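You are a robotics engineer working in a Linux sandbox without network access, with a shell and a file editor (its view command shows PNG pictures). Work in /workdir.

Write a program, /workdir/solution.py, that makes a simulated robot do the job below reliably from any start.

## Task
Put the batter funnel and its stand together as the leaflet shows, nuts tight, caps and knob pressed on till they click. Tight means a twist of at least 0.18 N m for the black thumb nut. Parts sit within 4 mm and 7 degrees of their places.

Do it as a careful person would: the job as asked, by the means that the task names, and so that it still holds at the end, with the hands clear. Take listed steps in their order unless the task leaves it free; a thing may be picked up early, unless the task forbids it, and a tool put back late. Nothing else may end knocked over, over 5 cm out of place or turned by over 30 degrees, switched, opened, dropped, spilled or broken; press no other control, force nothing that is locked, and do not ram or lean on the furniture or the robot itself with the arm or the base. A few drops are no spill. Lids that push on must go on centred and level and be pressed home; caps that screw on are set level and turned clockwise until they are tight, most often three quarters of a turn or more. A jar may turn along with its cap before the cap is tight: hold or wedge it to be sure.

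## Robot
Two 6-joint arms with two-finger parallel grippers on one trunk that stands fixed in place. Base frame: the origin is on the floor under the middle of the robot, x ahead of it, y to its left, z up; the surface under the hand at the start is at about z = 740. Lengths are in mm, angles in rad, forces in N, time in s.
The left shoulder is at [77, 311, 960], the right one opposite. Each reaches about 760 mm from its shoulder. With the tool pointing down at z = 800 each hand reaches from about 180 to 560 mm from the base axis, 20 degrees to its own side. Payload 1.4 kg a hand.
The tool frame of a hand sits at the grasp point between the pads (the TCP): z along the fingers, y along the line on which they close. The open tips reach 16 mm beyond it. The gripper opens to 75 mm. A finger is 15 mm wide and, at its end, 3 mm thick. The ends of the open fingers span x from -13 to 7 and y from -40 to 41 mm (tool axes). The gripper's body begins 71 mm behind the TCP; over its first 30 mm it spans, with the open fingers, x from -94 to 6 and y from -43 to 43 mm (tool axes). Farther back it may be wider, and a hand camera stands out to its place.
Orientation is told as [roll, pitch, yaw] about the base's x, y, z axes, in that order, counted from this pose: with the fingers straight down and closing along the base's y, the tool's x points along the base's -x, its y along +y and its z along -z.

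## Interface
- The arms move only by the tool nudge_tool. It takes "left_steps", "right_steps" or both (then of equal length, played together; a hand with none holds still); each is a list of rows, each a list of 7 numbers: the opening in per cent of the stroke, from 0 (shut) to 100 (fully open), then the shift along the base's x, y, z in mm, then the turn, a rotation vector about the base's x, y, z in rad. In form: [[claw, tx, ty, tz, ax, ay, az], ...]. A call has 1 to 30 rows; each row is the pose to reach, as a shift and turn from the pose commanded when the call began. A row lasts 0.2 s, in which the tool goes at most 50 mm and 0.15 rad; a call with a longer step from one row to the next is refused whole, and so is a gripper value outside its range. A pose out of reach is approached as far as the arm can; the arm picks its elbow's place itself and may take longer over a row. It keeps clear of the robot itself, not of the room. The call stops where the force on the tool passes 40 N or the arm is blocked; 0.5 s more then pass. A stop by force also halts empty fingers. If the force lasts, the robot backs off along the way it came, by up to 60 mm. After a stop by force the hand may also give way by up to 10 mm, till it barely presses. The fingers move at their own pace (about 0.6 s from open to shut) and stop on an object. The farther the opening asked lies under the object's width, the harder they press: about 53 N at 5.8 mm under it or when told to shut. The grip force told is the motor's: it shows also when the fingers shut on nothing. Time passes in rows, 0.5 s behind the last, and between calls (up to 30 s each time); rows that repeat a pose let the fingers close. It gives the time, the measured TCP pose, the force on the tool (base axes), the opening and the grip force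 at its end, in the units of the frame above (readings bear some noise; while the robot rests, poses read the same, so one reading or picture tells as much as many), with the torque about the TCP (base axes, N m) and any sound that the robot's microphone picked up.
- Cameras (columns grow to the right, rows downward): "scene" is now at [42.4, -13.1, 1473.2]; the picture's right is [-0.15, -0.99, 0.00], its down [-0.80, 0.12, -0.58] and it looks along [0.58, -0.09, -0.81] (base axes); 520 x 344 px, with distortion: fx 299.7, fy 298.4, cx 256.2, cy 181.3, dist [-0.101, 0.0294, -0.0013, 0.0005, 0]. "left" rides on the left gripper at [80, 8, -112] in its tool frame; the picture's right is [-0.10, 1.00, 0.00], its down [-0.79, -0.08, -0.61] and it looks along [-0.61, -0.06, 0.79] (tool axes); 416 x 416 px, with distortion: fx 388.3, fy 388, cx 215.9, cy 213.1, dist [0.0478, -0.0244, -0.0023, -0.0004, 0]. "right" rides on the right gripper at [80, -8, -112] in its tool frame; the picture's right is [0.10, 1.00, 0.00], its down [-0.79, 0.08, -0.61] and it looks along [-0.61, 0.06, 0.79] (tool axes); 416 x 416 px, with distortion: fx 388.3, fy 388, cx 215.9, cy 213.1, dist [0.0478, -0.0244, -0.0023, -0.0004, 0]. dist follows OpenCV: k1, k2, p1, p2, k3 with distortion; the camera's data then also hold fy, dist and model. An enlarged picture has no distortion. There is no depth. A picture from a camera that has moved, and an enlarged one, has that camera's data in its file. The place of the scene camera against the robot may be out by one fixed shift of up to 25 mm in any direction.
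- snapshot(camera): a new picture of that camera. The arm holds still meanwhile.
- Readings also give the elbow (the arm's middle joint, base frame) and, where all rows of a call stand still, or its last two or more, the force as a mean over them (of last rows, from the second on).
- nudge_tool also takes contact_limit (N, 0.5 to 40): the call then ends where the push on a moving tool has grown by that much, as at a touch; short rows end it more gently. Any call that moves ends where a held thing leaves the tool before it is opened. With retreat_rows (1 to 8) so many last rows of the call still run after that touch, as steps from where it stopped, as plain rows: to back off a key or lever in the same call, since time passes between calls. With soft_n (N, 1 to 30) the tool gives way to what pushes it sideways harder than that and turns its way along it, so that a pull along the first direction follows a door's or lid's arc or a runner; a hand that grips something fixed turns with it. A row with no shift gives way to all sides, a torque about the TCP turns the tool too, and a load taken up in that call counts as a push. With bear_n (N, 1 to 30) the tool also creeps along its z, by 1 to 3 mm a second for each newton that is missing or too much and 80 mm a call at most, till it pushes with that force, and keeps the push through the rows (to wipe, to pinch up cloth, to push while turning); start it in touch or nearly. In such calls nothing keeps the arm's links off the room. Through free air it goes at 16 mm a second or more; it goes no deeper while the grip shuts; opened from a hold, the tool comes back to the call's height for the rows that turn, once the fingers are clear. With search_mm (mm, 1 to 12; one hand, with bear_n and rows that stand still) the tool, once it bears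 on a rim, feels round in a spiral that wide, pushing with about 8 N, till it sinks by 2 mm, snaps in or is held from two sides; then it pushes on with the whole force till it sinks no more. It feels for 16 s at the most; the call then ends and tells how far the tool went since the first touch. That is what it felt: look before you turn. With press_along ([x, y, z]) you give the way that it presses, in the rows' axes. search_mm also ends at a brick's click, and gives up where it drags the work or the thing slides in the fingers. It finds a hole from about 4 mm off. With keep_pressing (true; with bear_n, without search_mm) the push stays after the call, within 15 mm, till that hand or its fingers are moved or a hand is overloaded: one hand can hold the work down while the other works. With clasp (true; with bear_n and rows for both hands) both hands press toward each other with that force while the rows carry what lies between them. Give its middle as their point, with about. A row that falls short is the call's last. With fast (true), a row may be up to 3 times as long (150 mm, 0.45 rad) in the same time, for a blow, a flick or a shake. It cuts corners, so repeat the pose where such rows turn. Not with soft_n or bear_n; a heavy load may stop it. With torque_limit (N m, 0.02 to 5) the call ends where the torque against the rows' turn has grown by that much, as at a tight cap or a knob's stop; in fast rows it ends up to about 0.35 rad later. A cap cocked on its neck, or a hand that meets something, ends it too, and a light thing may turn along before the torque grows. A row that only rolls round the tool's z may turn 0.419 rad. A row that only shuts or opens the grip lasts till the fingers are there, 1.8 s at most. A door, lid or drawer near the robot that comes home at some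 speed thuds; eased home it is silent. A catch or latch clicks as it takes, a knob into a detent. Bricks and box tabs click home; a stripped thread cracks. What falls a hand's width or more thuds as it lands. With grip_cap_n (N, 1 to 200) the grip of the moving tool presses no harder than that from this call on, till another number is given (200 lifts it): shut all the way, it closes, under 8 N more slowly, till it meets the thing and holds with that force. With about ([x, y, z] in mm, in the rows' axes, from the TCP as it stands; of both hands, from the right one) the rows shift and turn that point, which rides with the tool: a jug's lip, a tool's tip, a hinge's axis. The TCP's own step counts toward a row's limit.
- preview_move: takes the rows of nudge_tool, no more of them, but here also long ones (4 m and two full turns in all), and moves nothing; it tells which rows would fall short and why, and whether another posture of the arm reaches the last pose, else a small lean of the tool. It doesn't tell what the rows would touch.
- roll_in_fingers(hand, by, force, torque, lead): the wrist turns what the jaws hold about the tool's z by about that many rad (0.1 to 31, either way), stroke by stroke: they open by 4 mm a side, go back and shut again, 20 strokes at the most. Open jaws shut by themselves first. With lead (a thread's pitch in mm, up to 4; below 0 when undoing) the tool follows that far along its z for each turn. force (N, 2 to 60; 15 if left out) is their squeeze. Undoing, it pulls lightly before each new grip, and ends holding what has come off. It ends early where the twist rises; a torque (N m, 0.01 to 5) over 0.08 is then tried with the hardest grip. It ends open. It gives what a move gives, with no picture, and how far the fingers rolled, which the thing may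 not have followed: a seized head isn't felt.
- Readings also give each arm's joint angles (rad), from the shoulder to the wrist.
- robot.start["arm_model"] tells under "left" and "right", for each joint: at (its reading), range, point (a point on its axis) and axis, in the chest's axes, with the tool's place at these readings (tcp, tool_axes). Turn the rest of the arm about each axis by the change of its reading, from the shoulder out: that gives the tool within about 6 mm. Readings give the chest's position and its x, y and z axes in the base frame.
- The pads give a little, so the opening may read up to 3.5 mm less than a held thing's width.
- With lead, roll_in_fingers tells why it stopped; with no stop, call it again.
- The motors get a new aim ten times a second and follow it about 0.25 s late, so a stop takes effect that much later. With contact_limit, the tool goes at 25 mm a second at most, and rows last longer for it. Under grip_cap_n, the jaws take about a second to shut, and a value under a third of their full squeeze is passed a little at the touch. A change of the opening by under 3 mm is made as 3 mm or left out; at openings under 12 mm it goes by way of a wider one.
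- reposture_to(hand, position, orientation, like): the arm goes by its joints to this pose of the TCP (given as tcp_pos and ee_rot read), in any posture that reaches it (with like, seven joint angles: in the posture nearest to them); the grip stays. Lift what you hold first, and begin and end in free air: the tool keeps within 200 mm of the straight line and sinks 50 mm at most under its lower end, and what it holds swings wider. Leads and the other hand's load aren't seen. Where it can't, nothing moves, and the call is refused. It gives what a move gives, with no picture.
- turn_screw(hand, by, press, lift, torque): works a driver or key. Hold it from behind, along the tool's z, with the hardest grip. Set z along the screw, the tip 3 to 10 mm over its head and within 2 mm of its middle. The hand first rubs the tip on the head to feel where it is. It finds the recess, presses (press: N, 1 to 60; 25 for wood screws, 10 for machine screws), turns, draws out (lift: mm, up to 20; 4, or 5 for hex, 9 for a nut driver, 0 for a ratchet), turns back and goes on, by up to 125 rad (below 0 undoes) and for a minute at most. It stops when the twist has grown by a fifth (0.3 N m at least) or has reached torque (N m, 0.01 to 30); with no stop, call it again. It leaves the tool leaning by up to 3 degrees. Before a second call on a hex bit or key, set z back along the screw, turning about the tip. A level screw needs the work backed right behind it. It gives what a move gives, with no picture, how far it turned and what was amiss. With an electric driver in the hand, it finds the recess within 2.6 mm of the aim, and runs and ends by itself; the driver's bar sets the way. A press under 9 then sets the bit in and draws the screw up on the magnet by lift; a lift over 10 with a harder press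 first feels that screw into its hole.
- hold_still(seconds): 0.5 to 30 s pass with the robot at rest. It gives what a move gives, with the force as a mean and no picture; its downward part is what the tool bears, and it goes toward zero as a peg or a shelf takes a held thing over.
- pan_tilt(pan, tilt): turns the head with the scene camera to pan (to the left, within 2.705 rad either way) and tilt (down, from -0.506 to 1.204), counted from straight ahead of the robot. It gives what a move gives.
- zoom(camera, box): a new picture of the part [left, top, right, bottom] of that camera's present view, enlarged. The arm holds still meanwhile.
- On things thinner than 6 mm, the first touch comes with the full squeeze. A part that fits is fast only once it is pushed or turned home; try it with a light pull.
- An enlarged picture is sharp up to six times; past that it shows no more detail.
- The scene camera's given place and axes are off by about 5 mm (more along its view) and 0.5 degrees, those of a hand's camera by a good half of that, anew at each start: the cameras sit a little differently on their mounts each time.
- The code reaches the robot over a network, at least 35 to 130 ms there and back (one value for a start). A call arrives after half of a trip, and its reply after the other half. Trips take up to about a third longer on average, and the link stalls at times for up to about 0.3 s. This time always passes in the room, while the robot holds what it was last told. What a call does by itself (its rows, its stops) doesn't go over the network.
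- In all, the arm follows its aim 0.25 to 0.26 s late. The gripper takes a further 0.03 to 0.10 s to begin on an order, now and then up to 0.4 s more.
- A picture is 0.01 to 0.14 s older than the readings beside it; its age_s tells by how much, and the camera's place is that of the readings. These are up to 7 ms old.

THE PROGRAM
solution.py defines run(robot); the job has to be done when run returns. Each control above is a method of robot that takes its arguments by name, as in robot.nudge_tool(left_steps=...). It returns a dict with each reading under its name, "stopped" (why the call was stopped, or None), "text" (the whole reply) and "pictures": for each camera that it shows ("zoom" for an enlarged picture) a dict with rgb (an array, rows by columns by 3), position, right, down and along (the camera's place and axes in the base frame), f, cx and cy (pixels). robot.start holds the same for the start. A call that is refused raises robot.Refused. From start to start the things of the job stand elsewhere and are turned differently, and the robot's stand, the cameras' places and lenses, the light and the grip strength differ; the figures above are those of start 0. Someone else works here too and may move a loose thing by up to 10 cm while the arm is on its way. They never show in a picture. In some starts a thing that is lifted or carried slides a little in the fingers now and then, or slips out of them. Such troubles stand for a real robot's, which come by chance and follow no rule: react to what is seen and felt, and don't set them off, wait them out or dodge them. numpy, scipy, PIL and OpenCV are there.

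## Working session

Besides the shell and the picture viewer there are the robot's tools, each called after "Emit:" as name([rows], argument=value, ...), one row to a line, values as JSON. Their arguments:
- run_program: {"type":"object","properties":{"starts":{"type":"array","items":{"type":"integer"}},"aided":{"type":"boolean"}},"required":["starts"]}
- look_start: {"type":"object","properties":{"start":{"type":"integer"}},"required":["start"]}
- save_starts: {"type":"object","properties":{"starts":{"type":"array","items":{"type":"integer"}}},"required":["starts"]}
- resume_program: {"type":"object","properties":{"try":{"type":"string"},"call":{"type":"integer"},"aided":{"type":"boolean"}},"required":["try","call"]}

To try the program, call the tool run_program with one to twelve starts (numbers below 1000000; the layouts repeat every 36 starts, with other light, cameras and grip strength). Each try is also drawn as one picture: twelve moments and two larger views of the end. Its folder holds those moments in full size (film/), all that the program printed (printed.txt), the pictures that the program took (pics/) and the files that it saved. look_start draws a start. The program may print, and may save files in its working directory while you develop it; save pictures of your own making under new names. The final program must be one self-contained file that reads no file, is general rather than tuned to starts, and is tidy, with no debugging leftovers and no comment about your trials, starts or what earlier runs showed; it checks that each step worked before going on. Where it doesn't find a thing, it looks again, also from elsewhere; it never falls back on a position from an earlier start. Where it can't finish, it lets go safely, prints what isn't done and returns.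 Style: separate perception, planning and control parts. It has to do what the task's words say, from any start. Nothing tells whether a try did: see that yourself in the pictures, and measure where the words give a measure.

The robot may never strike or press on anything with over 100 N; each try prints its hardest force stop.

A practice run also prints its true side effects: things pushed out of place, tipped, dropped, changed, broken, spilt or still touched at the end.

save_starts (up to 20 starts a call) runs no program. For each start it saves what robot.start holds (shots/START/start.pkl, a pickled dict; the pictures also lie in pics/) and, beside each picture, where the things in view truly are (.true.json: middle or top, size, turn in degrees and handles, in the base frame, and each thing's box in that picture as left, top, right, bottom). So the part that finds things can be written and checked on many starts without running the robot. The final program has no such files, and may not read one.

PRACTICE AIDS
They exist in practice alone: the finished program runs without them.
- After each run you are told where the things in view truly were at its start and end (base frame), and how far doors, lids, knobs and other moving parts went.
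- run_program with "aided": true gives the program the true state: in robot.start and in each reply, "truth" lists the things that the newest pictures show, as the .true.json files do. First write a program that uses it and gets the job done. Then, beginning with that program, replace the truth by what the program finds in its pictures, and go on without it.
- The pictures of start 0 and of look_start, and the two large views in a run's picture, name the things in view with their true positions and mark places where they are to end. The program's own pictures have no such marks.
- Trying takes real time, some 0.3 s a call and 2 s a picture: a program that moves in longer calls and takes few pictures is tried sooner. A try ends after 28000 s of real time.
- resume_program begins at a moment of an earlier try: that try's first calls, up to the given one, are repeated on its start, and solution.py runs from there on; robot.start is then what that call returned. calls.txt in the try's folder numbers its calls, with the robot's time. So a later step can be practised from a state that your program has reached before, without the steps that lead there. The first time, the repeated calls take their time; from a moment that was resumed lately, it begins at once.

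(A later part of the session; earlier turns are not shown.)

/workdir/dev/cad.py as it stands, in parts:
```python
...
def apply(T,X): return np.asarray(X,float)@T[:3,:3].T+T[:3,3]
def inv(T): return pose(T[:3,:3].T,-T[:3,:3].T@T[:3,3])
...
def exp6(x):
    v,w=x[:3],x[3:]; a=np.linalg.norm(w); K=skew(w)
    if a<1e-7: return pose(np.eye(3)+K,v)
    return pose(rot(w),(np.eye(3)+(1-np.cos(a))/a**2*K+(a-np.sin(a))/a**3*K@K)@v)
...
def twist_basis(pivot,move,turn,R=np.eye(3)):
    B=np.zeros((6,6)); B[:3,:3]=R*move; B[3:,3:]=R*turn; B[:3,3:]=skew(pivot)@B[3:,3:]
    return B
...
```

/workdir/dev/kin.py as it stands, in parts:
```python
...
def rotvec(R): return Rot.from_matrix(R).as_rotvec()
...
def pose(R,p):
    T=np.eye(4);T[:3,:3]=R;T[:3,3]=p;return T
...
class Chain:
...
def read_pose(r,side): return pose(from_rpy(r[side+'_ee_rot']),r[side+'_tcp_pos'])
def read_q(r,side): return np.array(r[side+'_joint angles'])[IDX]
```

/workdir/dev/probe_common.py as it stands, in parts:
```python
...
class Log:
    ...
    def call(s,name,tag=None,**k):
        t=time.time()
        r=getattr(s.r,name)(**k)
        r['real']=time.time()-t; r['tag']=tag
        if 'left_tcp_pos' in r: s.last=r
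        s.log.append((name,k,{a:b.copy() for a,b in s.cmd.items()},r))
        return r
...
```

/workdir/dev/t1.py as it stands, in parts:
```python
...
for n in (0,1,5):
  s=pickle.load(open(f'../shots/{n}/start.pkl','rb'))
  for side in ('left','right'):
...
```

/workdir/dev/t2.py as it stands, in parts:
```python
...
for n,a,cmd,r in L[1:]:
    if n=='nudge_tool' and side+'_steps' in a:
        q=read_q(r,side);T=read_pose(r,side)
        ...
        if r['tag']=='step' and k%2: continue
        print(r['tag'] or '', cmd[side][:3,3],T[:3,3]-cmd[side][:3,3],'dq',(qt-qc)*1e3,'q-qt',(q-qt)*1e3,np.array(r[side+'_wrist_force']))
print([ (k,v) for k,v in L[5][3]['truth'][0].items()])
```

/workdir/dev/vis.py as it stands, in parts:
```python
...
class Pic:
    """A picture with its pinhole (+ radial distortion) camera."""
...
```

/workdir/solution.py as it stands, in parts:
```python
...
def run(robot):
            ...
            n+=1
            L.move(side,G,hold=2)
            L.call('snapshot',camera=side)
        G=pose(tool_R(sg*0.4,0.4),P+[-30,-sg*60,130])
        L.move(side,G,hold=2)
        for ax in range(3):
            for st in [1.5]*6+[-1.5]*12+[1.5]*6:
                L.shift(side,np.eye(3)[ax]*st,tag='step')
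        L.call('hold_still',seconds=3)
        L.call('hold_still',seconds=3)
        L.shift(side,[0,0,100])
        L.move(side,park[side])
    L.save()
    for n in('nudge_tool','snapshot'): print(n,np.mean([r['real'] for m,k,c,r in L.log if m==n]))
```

```bash
cd /workdir/dev; cat > t6.py <<'E'
from ba import *
import pickle
np.set_printoptions(precision=2,suppress=True,linewidth=200)
C=pickle.load(open('cal2.pkl','rb'))
from scipy.optimize import least_squares
for (run,side),(pics,mask,T,rs) in C.items():
    L=pickle.load(open(f'../runs/{run}/log.pkl','rb'))
    ch=Chain(L[0][3],side)
    ids=[i for i,(n,a,c,r) in enumerate(L) if n=='snapshot' and side in r['pictures']]
    data=[]
    for p,i in zip(pics,ids):
        r=L[i-1][3]; H=read_pose(r,side); 
        Tt=p.T.copy(); Tt[:3,3]=(Tt[:3,3]-T[:3,3])/1.005+T[:3,3]+[-2.5,0,2]
        data.append((H,p.T_read,Tt,read_q(r,side),L[i-1][2][side]))
    M=[inv(H)@Cr for H,Cr,Tt,q,c in data]
    Mm=pose(Rot.from_matrix([m[:3,:3] for m in M]).mean().as_matrix(),np.mean([m[:3,3] for m in M],0))
    print(run,side,'mount',Mm[:3,3],np.std([m[:3,3] for m in M],0))
    D=[]
    for H,Cr,Tt,q,c in data:
        H=Cr@inv(Mm); q,_=ch.ik(H,q,False); qt,_=ch.ik(Tt@inv(Mm),q,False); qc,_=ch.ik(c,q,False)
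        D.append((q,Tt,qc))
        if run.endswith('0'): print('  q',q,' dq mrad',((qt-q)*1e3).round(0),'lag',((q-qc)*1e3).round(0))
    def tau(q):
        T,P,A=ch.fk(q,True)
        ms=[(1.2,(P[1]+P[2])/2,1),(1.0,(P[2]+P[3])/2,2),(0.45,P[3],2),(0.4,P[4],3),(0.7,apply(T,[-40,0,-90]),5)]
        return np.array([sum(m*9.81e-3*np.cross(c-P[j],[0,0,-1])@A[j] for m,c,k in ms if k>=j) for j in range(6)])
    taus=[tau(d[0]) for d in D]
    for model in('off','off+sag','off+sag+play','off+sag+lag','off+sag+gain','off+sag+base'):
        def res(x,prior=True):
            out=[]
            for (q,Tt,qc),t in zip(D,taus):
                dq=x[:6]*.03
                if 'sag' in model: dq=dq+x[12:18]*t*np.array([0,.005,.005,.02,.02,.02])
                if 'play' in model: dq=dq+x[18:24]*np.tanh(t/0.05)*.01
                if 'lag' in model: dq=dq+x[18:24]*(q-qc)
                if 'gain' in model: dq=dq+x[18:24]*(q-[0,.5,1.5,1,1.57,0])*.02
                Tp=ch.fk(q+dq)@Mm@exp6(x[6:12]*[3,3,3,.006,.006,.006])
                if 'base' in model: Tp=exp6(twist_basis(ch.pt[0],3,.02)@x[18:24])@Tp
                a=apply(Tp,[0,0,250])-apply(Tt,[0,0,250])
                out+=[*(a/.3),*(rotvec(Tp[:3,:3]@Tt[:3,:3].T)/.002)]
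            return np.r_[out,x] if prior else np.array(out).reshape(-1,6)
        x=least_squares(res,np.zeros(24)).x
        print('  ',model,'rms',np.sqrt((res(x,False)**2).mean(0))*[.3,.3,.3,2,2,2],'off',x[:6]*30,'mount',x[6:12],'sag',x[13:18],x[18:])
E
python3 t6.py
```

```text
005_start0 right mount [  80.61   -7.4  -110.53] [0.35 0.26 0.17]
  q [ 0.44 -0.3   2.39  0.53  1.35 -0.02]  dq mrad [  5.  53. -36.  18.  31.  13.] lag [ -2.  -8. -13.  12.   2.  -1.]
  q [0.82 0.7  1.11 1.36 1.79 0.71]  dq mrad [-13.  61. -86.  55.  36.  -3.] lag [ -1. -25.  31. -15.  -6.  -3.]
  q [0.74 0.1  2.07 0.59 1.69 0.54]  dq mrad [-10.  48. -46.  33.  29.  -7.] lag [ 5. 10. -6.  7. 12. 10.]
  q [0.61 0.39 1.65 0.9  1.53 0.77]  dq mrad [ -7.  51. -65.  52.  34.  -3.] lag [ -0. -18.  17.  -7.  10. -11.]
  q [ 0.48  0.32  1.82  0.74  1.37 -0.71]  dq mrad [ 15.  36. -41.  43.  34.  20.] lag [  4.  17. -12.  10.  10.   9.]
  q [0.93 0.36 1.9  0.61 2.02 1.  ]  dq mrad [-26.  35. -41.  31.  29. -24.] lag [ -3. -11.   8.  -3. -10.  -4.]
  q [ 0.73 -0.09  2.1   0.74  1.67  0.07]  dq mrad [ -0.  47. -33.  22.  31.   2.] lag [  6.   7.  -2. -15.  11.   9.]
  q [0.73 0.56 1.47 0.98 1.73 1.05]  dq mrad [-16.  51. -71.  55.  34.  -9.] lag [ -1. -12.  12. -11.  -0. -10.]
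  q [ 0.68  0.14  2.12  0.45  1.63 -0.01]  dq mrad [  1.  46. -45.  37.  30.   4.] lag [ 6. 15. -9.  7. 12.  9.]
  q [ 0.55  0.28  1.61  1.08  1.5  -0.47]  dq mrad [ 13.  41. -45.  41.  33.  18.] lag [  4. -16.  18. -10.  10.   8.]
  q [1.05 0.43 1.52 1.13 1.98 1.21]  dq mrad [-24.  37. -38.  29.  39. -19.] lag [ -1. -14.  12.  -7. -12.  -6.]
  q [0.74 0.24 2.05 0.45 1.74 0.75]  dq mrad [-16.  45. -52.  43.  27. -11.] lag [ 7.  4. -2.  7. 17.  8.]
  q [ 0.66 -0.02  2.26  0.41  1.62 -0.35]  dq mrad [  7.  45. -35.  30.  31.   8.] lag [ 4.  9. -7.  6.  8.  5.]
  q [ 0.25  0.21  2.03  0.63  1.08 -0.7 ]  dq mrad [ 22.  30. -41.  40.  31.  29.] lag [  0. -18.  21. -12.   6.   6.]
   off rms [0.98 1.07 1.3  2.91 3.77 2.45] off [ -6.93  10.07 -12.25  38.1   31.02   0.26] mount [ 0.93  1.18  3.02 -0.17  0.33 -0.07] sag [0. 0. 0. 0. 0.] [0. 0. 0. 0. 0. 0.]
   off+sag rms [0.65 0.67 0.68 4.49 2.68 2.38] off [-8.4  26.33  2.22 36.07 26.87 -1.27] mount [ 0.95  0.9   2.77 -0.33 -0.1  -0.42] sag [-0.29 -0.83  0.56 -1.35  0.01] [0. 0. 0. 0. 0. 0.]
   off+sag+play rms [0.62 0.63 0.69 4.39 2.74 2.27] off [-8.44 23.54  2.54 21.14 26.95 -1.3 ] mount [ 0.95  0.86  2.79 -0.34 -0.12 -0.43] sag [-0.29 -0.87  0.56 -1.97  0.01] [-0.    0.26  0.03  1.55  0.2   0.09]
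   off+sag+lag rms [0.55 0.56 0.66 4.01 2.4  2.15] off [-8.08 23.82 21.89 37.21 28.55 -0.69] mount [ 0.89  0.86  2.74 -0.1   0.01 -0.31] sag [-0.24 -1.56  0.38 -1.44 -0.  ] [ 0.21 -0.1  -0.23 -0.2  -0.08  0.02]
   off+sag+gain rms [0.71 0.52 0.62 4.01 2.4  2.63] off [  0.28  20.77 -34.49  44.44  27.32  -0.88] mount [ 0.91  0.83  2.33 -0.82 -0.04 -0.35] sag [-0.03  0.34 -0.46 -1.36 -0.26] [-0.67 -0.47  0.1  -0.52 -0.45 -0.11]
   off+sag+base rms [0.48 0.49 0.26 1.2  0.73 1.66] off [ 4.78  2.36 23.4  32.22 22.02 16.03] mount [ 1.03  0.89  2.28 -0.4   0.1  -0.14] sag [ 0.08 -0.53  0.53  0.43  0.01] [ 3.57 -0.2  -0.17 -0.11 -0.84  0.11]
005_start0 left mount [  79.56    7.87 -111.49] [0.18 0.33 0.19]
  q [1.17 0.17 1.94 0.78 2.05 0.7 ]  dq mrad [ 24. -25.  26. -38.  10.  97.] lag [-6. -8.  4. 11. -8.  3.]
  q [0.69 0.48 1.46 0.99 1.47 0.56]  dq mrad [ 10. -48.  74. -84.   9.  76.] lag [  3. -15.  13.  -6.   8.   8.]
  q [1.01 0.49 1.52 0.94 1.93 0.83]  dq mrad [ 15. -39.  57. -65.   5.  86.] lag [ -3. -15.  12.  -9. -12. -13.]
  q [ 0.59  0.45  1.63  0.8   1.35 -0.62]  dq mrad [ 23. -42.  53. -76.  17.  88.] lag [  1. -11.   9.  -7.   5.   7.]
  q [1.01 0.52 1.66 0.7  2.03 1.08]  dq mrad [ 12. -42.  64. -67.   4.  83.] lag [ -2. -10.  10. -11. -11.  -5.]
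  q [0.71 0.05 1.97 0.73 1.53 0.05]  dq mrad [ 23. -39.  35. -54.  16.  84.] lag [  8.   7.   1. -14.   8.  12.]
  q [0.84 0.84 0.98 1.26 1.76 1.16]  dq mrad [   6.  -74.  136. -115.    3.   79.] lag [ -3.  -4.  -9.   8.  -3. -10.]
  q [0.71 0.27 1.96 0.48 1.53 0.02]  dq mrad [ 20. -38.  41. -59.  16.  80.] lag [ 3.  9. -2.  2.  4.  5.]
  q [ 0.67  0.43  1.4   1.13  1.5  -0.35]  dq mrad [ 23. -38.  52. -73.  11.  87.] lag [  7.  -9.   7. -11.   2.  10.]
  q [1.06 0.29 1.73 0.85 1.91 1.13]  dq mrad [ 18. -38.  51. -57.   7.  87.] lag [ -2.  -7.   5. -10.  -6.  -3.]
  q [1.   0.82 1.1  1.18 2.   1.1 ]  dq mrad [ 16. -53.  98. -90.   2.  86.] lag [  5. -15.  12.  -6.  -7.   6.]
  q [ 0.42  0.4   1.72  0.78  1.13 -0.63]  dq mrad [ 17. -46.  53. -75.  13.  82.] lag [  5. -12.  15. -15.   8.  10.]
  q [ 0.84  0.69  1.02  1.38  1.73 -0.19]  dq mrad [ 20. -35.  63. -79.   7.  90.] lag [ -3. -23.  32. -23.  -6. -11.]
  q [ 0.83  0.08  2.22  0.3   1.71 -0.13]  dq mrad [ 30. -37.  30. -46.  20.  85.] lag [  1.  12.  -4.   2.   0. -10.]
   off rms [ 1.18  2.16  2.34 10.41  7.86  2.82] off [ 13.74 -24.56  47.09 -66.03 -11.4   76.59] mount [ 0.17  0.78 -0.39 -1.92  2.44  1.2 ] sag [0. 0. 0. 0. 0.] [0. 0. 0. 0. 0. 0.]
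   off+sag rms [ 0.77  1.35  0.79 10.05  6.34  4.17] off [ 16.24 -71.99  83.79 -61.1   -3.62  78.85] mount [ 0.07  0.37  0.9  -1.64  1.95  0.83] sag [ 0.69 -0.96 -0.23  2.89  0.43] [0. 0. 0. 0. 0. 0.]
   off+sag+play rms [ 0.76  1.33  0.8  10.27  6.2   3.67] off [ 16.25 -64.33  74.64 -54.24  -3.53  78.82] mount [ 0.08  0.37  0.89 -1.72  1.94  0.82] sag [ 0.69 -0.95 -0.22  3.26  0.17] [-0.   -0.72  0.83 -0.64 -0.1   1.66]
   off+sag+lag rms [ 0.65  1.21  0.83 10.47  6.19  3.05] off [ 15.88 -70.56  72.2  -60.08  -2.89  79.01] mount [ 0.08  0.51  0.69 -1.79  1.87  0.77] sag [ 0.73 -0.54 -0.45  3.58  0.06] [ 0.2   0.12  0.05  0.06 -0.17 -0.3 ]
   off+sag+gain rms [0.83 0.84 0.77 7.55 5.23 4.59] off [  4.5   -5.11  99.62 -74.27  -4.82  75.73] mount [-0.06  0.44  1.26 -1.34  2.1   1.02] sag [-0.95 -1.17  0.7   0.52  0.57] [ 0.71  1.91 -1.23 -0.77 -0.7   0.46]
   off+sag+base rms [0.57 0.55 0.17 1.76 0.9  1.76] off [ -0.2  -28.1   26.54 -59.82 -11.22  66.82] mount [ 0.92  1.27  1.49  0.17  0.69 -0.3 ] sag [ 0.24 -0.6   0.38  0.26  0.03] [-4.84  1.1  -0.45  0.79 -0.3   0.  ]
005_start1 right mount [  80.92   -7.63 -110.62] [0.26 0.37 0.26]
   off rms [1.19 1.45 2.57 8.32 5.64 2.77] off [  8.79 -27.58  39.38 -71.51 -32.6  -25.91] mount [ 0.11  1.19 -1.85 -1.66 -2.2  -1.96] sag [0. 0. 0. 0. 0.] [0. 0. 0. 0. 0. 0.]
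   off+sag rms [0.59 1.09 0.69 7.08 5.79 3.29] off [ 13.33 -74.92  59.99 -67.87 -23.02 -21.74] mount [-0.11  0.75 -0.68 -1.17 -1.34 -1.18] sag [ 0.92 -0.58  0.46  2.43  0.09] [0. 0. 0. 0. 0. 0.]
   off+sag+play rms [0.59 1.09 0.69 7.12 5.77 3.21] off [ 13.34 -67.39  54.12 -57.55 -23.01 -21.73] mount [-0.12  0.75 -0.68 -1.18 -1.33 -1.18] sag [ 0.92 -0.59  0.47  2.44  0.04] [ 0.   -0.75  0.6  -1.04  0.    0.37]
   off+sag+lag rms [0.61 0.97 0.57 5.93 4.83 3.04] off [ 13.93 -67.82  50.92 -69.67 -20.83 -20.77] mount [-0.15  0.51 -1.09 -0.95 -1.07 -0.95] sag [ 0.81 -0.45  0.65  1.62  0.34] [ 0.63 -0.01  0.18  0.14  0.21  0.01]
   off+sag+gain rms [0.62 0.97 0.72 6.16 4.92 3.38] off [  8.73 -21.46  76.17 -81.68 -25.32 -23.38] mount [-0.05  0.9  -0.68 -1.27 -1.6  -1.42] sag [-0.37 -0.86  1.88  0.72  0.31] [ 0.32  1.74 -0.73  0.27 -0.55  0.21]
   off+sag+base rms [0.37 0.55 0.2  1.19 0.85 2.  ] off [ -3.54  -2.42  21.07 -74.87 -30.97 -36.05] mount [-0.88  0.66  0.43 -0.15 -0.39 -0.34] sag [ 0.13 -0.33  0.2   1.1   0.03] [-4.64 -0.13  1.27 -0.16 -0.78 -0.08]
005_start1 left mount [  79.73    8.3  -111.67] [0.32 0.33 0.14]
   off rms [0.85 0.77 1.06 3.5  5.28 2.53] off [ -5.54   5.57   0.41  23.94  25.82 -19.44] mount [-0.8   1.03  1.26  1.85  0.81  1.06] sag [0. 0. 0. 0. 0.] [0. 0. 0. 0. 0. 0.]
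   off+sag rms [0.78 0.61 0.79 4.55 4.06 2.45] off [ -5.37  18.35  19.69  25.44  24.59 -19.23] mount [-0.72  0.76  1.16  1.5   0.97  1.15] sag [-0.16 -1.06  0.55 -0.37  0.04] [0. 0. 0. 0. 0. 0.]
   off+sag+play rms [0.78 0.61 0.79 4.54 4.05 2.48] off [ -5.37  16.59  17.85  22.95  24.58 -19.19] mount [-0.72  0.76  1.16  1.49  0.97  1.15] sag [-0.16 -1.07  0.55 -0.38  0.02] [-0.    0.18  0.2   0.26  0.01  0.19]
   off+sag+lag rms [0.5  0.45 0.71 4.43 3.58 2.96] off [ -5.09  29.2    1.2   26.09  25.92 -18.85] mount [-0.58  0.73  0.39  1.41  0.81  0.98] sag [-0.22 -0.65  0.43 -0.52 -0.22] [ 0.75  0.   -0.    0.03  0.11  0.26]
   off+sag+gain rms [0.82 0.49 0.68 3.89 3.21 2.9 ] off [  8.27  27.31  -6.82  31.85  26.74 -17.96] mount [-0.56  0.88  0.44  0.96  0.71  0.89] sag [-0.14 -0.38  0.15  0.64 -0.22] [-0.76  0.3   0.53  0.42  0.08 -0.12]
   off+sag+base rms [0.59 0.46 0.27 0.98 0.76 1.53] off [  1.71 -15.32  23.05  31.51  19.39  -7.9 ] mount [-0.28  0.31  0.83  0.72 -0.03  0.14] sag [ 0.12 -0.65  0.53  0.22  0.18] [ 2.18 -0.51 -0.31  0.85 -0.4  -0.04]
```

```bash
cd /workdir/dev; cat > t7.py <<'E'
from cad import *
import pickle
np.set_printoptions(precision=3,suppress=True,linewidth=200)
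for side in('left','right'):
    M=[]
    for n in range(18):
        s=pickle.load(open(f'../shots/{n}/start.pkl','rb'))
        ch=Chain(s,side); m=inv(ch.T0)@Pic(s['pictures'][side]).T; M.append(m)
        if n<3: print(s['pictures'][side]['f'],s['pictures'][side]['cx'],s['pictures'][side]['dist'],ch.T0[:3,3]-s[side+'_tcp_pos'],m[:3,3])
    print(side,np.mean(M,0)[:3].round(4).tolist(),np.std(M,0)[:3].ravel())
for run in('005_start0','005_start1'):
  L=pickle.load(open(f'../runs/{run}/log.pkl','rb'))
  for side in('right','left'):
    c=Chain(L[0][3],side); A=[];B=[];Js=[];big=[]
    for n,a,cmd,r in L[1:]:
        if n=='nudge_tool' and side+'_steps' in a:
            T=read_pose(r,side);q,_=c.ik(T,read_q(r,side));qc,_=c.ik(cmd[side],q)
            J=c.jac(q)[1]; J[:3]/=1000
            A.append(qc-q);B.append(J.T@np.r_[r[side+'_wrist_force'],r[side+'_ft_torque']]);big.append(r['tag']!='step')
    A=np.array(A);B=np.array(B);big=np.array(big)
    print(run,side,'k',[ (np.polyfit(A[:,i],B[:,i],1)[0].round(1),np.corrcoef(A[:,i],B[:,i])[0,1].round(2)) for i in range(6)].__repr__().replace('np.float64',''))
    print('   tau range',np.percentile(B,5,0),np.percentile(B,95,0)); print('   lag range',np.percentile(A,5,0)*1e3,np.percentile(A,95,0)*1e3)
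    hs=[r for n,a,c_,r in L if n=='hold_still']
    print([r[side+'_tcp_pos'] for r in hs[(0 if side=='right' else 2):][:2]])
E
python3 t7.py
```

```text
388.3 215.9 [ 0.048 -0.024 -0.002 -0.     0.   ] [0.  0.1 0. ] [  79.54     7.421 -111.789]
388.3 215.9 [ 0.048 -0.024 -0.002 -0.     0.   ] [0.2 0.1 0. ] [  79.503    7.823 -111.767]
388.3 215.9 [ 0.048 -0.024 -0.002 -0.     0.   ] [ 0.2 -0.1  0. ] [  79.987    7.135 -111.762]
left [[-0.0972, -0.7868, -0.6095, 79.9266], [0.9953, -0.0767, -0.0597, 7.7399], [0.0002, -0.6124, 0.7905, -111.7721]] [0.001 0.001 0.001 0.48  0.    0.001 0.001 0.361 0.001 0.001 0.001 0.153]
388.3 215.9 [ 0.048 -0.024 -0.002 -0.     0.   ] [ 0.1 -0.1  0.1] [  80.394   -7.335 -110.447]
388.3 215.9 [ 0.048 -0.024 -0.002 -0.     0.   ] [-0.3  0.2  0.1] [  80.548   -7.814 -110.374]
388.3 215.9 [ 0.048 -0.024 -0.002 -0.     0.   ] [ 0.  -0.2 -0.3] [  78.194   -6.84  -107.93 ]
right [[0.0978, -0.7867, -0.6095, 79.9676], [0.9952, 0.0775, 0.0597, -7.68], [0.0002, -0.6124, 0.7905, -110.2835]] [0.001 0.    0.001 0.57  0.    0.001 0.001 0.303 0.001 0.001 0.001 0.599]
005_start0 right k [((-18.5), (-0.26)), ((18.2), (0.46)), ((-75.3), (-0.82)), ((47.6), (0.55)), ((0.2), (0.01)), ((-8.0), (-0.65))]
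   tau range [-0.342 -0.469 -1.214 -0.818 -0.149 -0.109] [0.273 0.723 1.681 1.156 0.148 0.096]
   lag range [ -4.926 -13.524 -20.257  -8.407  -9.472  -7.855] [ 3.986 15.58   8.661 14.813  7.492  6.391]
[[392.0, -91.0, 893.3], [392.2, -90.8, 893.6]]
005_start0 left k [((-27.4), (-0.42)), ((20.0), (0.46)), ((-82.8), (-0.76)), ((42.4), (0.46)), ((0.8), (0.03)), ((-6.7), (-0.58))]
   tau range [-0.382 -0.496 -1.127 -0.84  -0.183 -0.117] [0.457 0.815 1.632 1.171 0.157 0.112]
   lag range [ -4.988 -17.037 -16.375  -8.383  -7.03   -8.115] [ 6.757 13.537  8.678 13.697  6.615 10.437]
[[391.8, 29.5, 891.1], [392.0, 29.4, 891.4]]
005_start1 right k [((-34.5), (-0.57)), ((12.2), (0.32)), ((-69.4), (-0.86)), ((38.0), (0.47)), ((5.3), (0.22)), ((-7.9), (-0.76))]
   tau range [-0.419 -0.434 -0.968 -0.656 -0.201 -0.111] [0.44  0.652 1.347 0.845 0.171 0.094]
   lag range [ -7.32  -10.887 -19.001  -7.829  -8.246  -8.591] [ 5.596 14.13   7.493 12.565  8.243 10.802]
[[391.9, -141.4, 892.8], [392.1, -141.3, 893.0]]
005_start1 left k [((-37.8), (-0.51)), ((23.3), (0.55)), ((-74.6), (-0.78)), ((67.8), (0.72)), ((4.2), (0.18)), ((-7.7), (-0.65))]
   tau range [-0.437 -0.518 -1.293 -0.995 -0.173 -0.138] [0.457 0.946 1.536 1.063 0.167 0.105]
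   lag range [ -6.26  -21.81  -14.34  -13.02   -8.569 -10.799] [ 4.911 13.636 15.121  9.611  6.861  8.43 ]
[[391.5, -20.7, 890.6], [391.6, -20.5, 890.7]]
```

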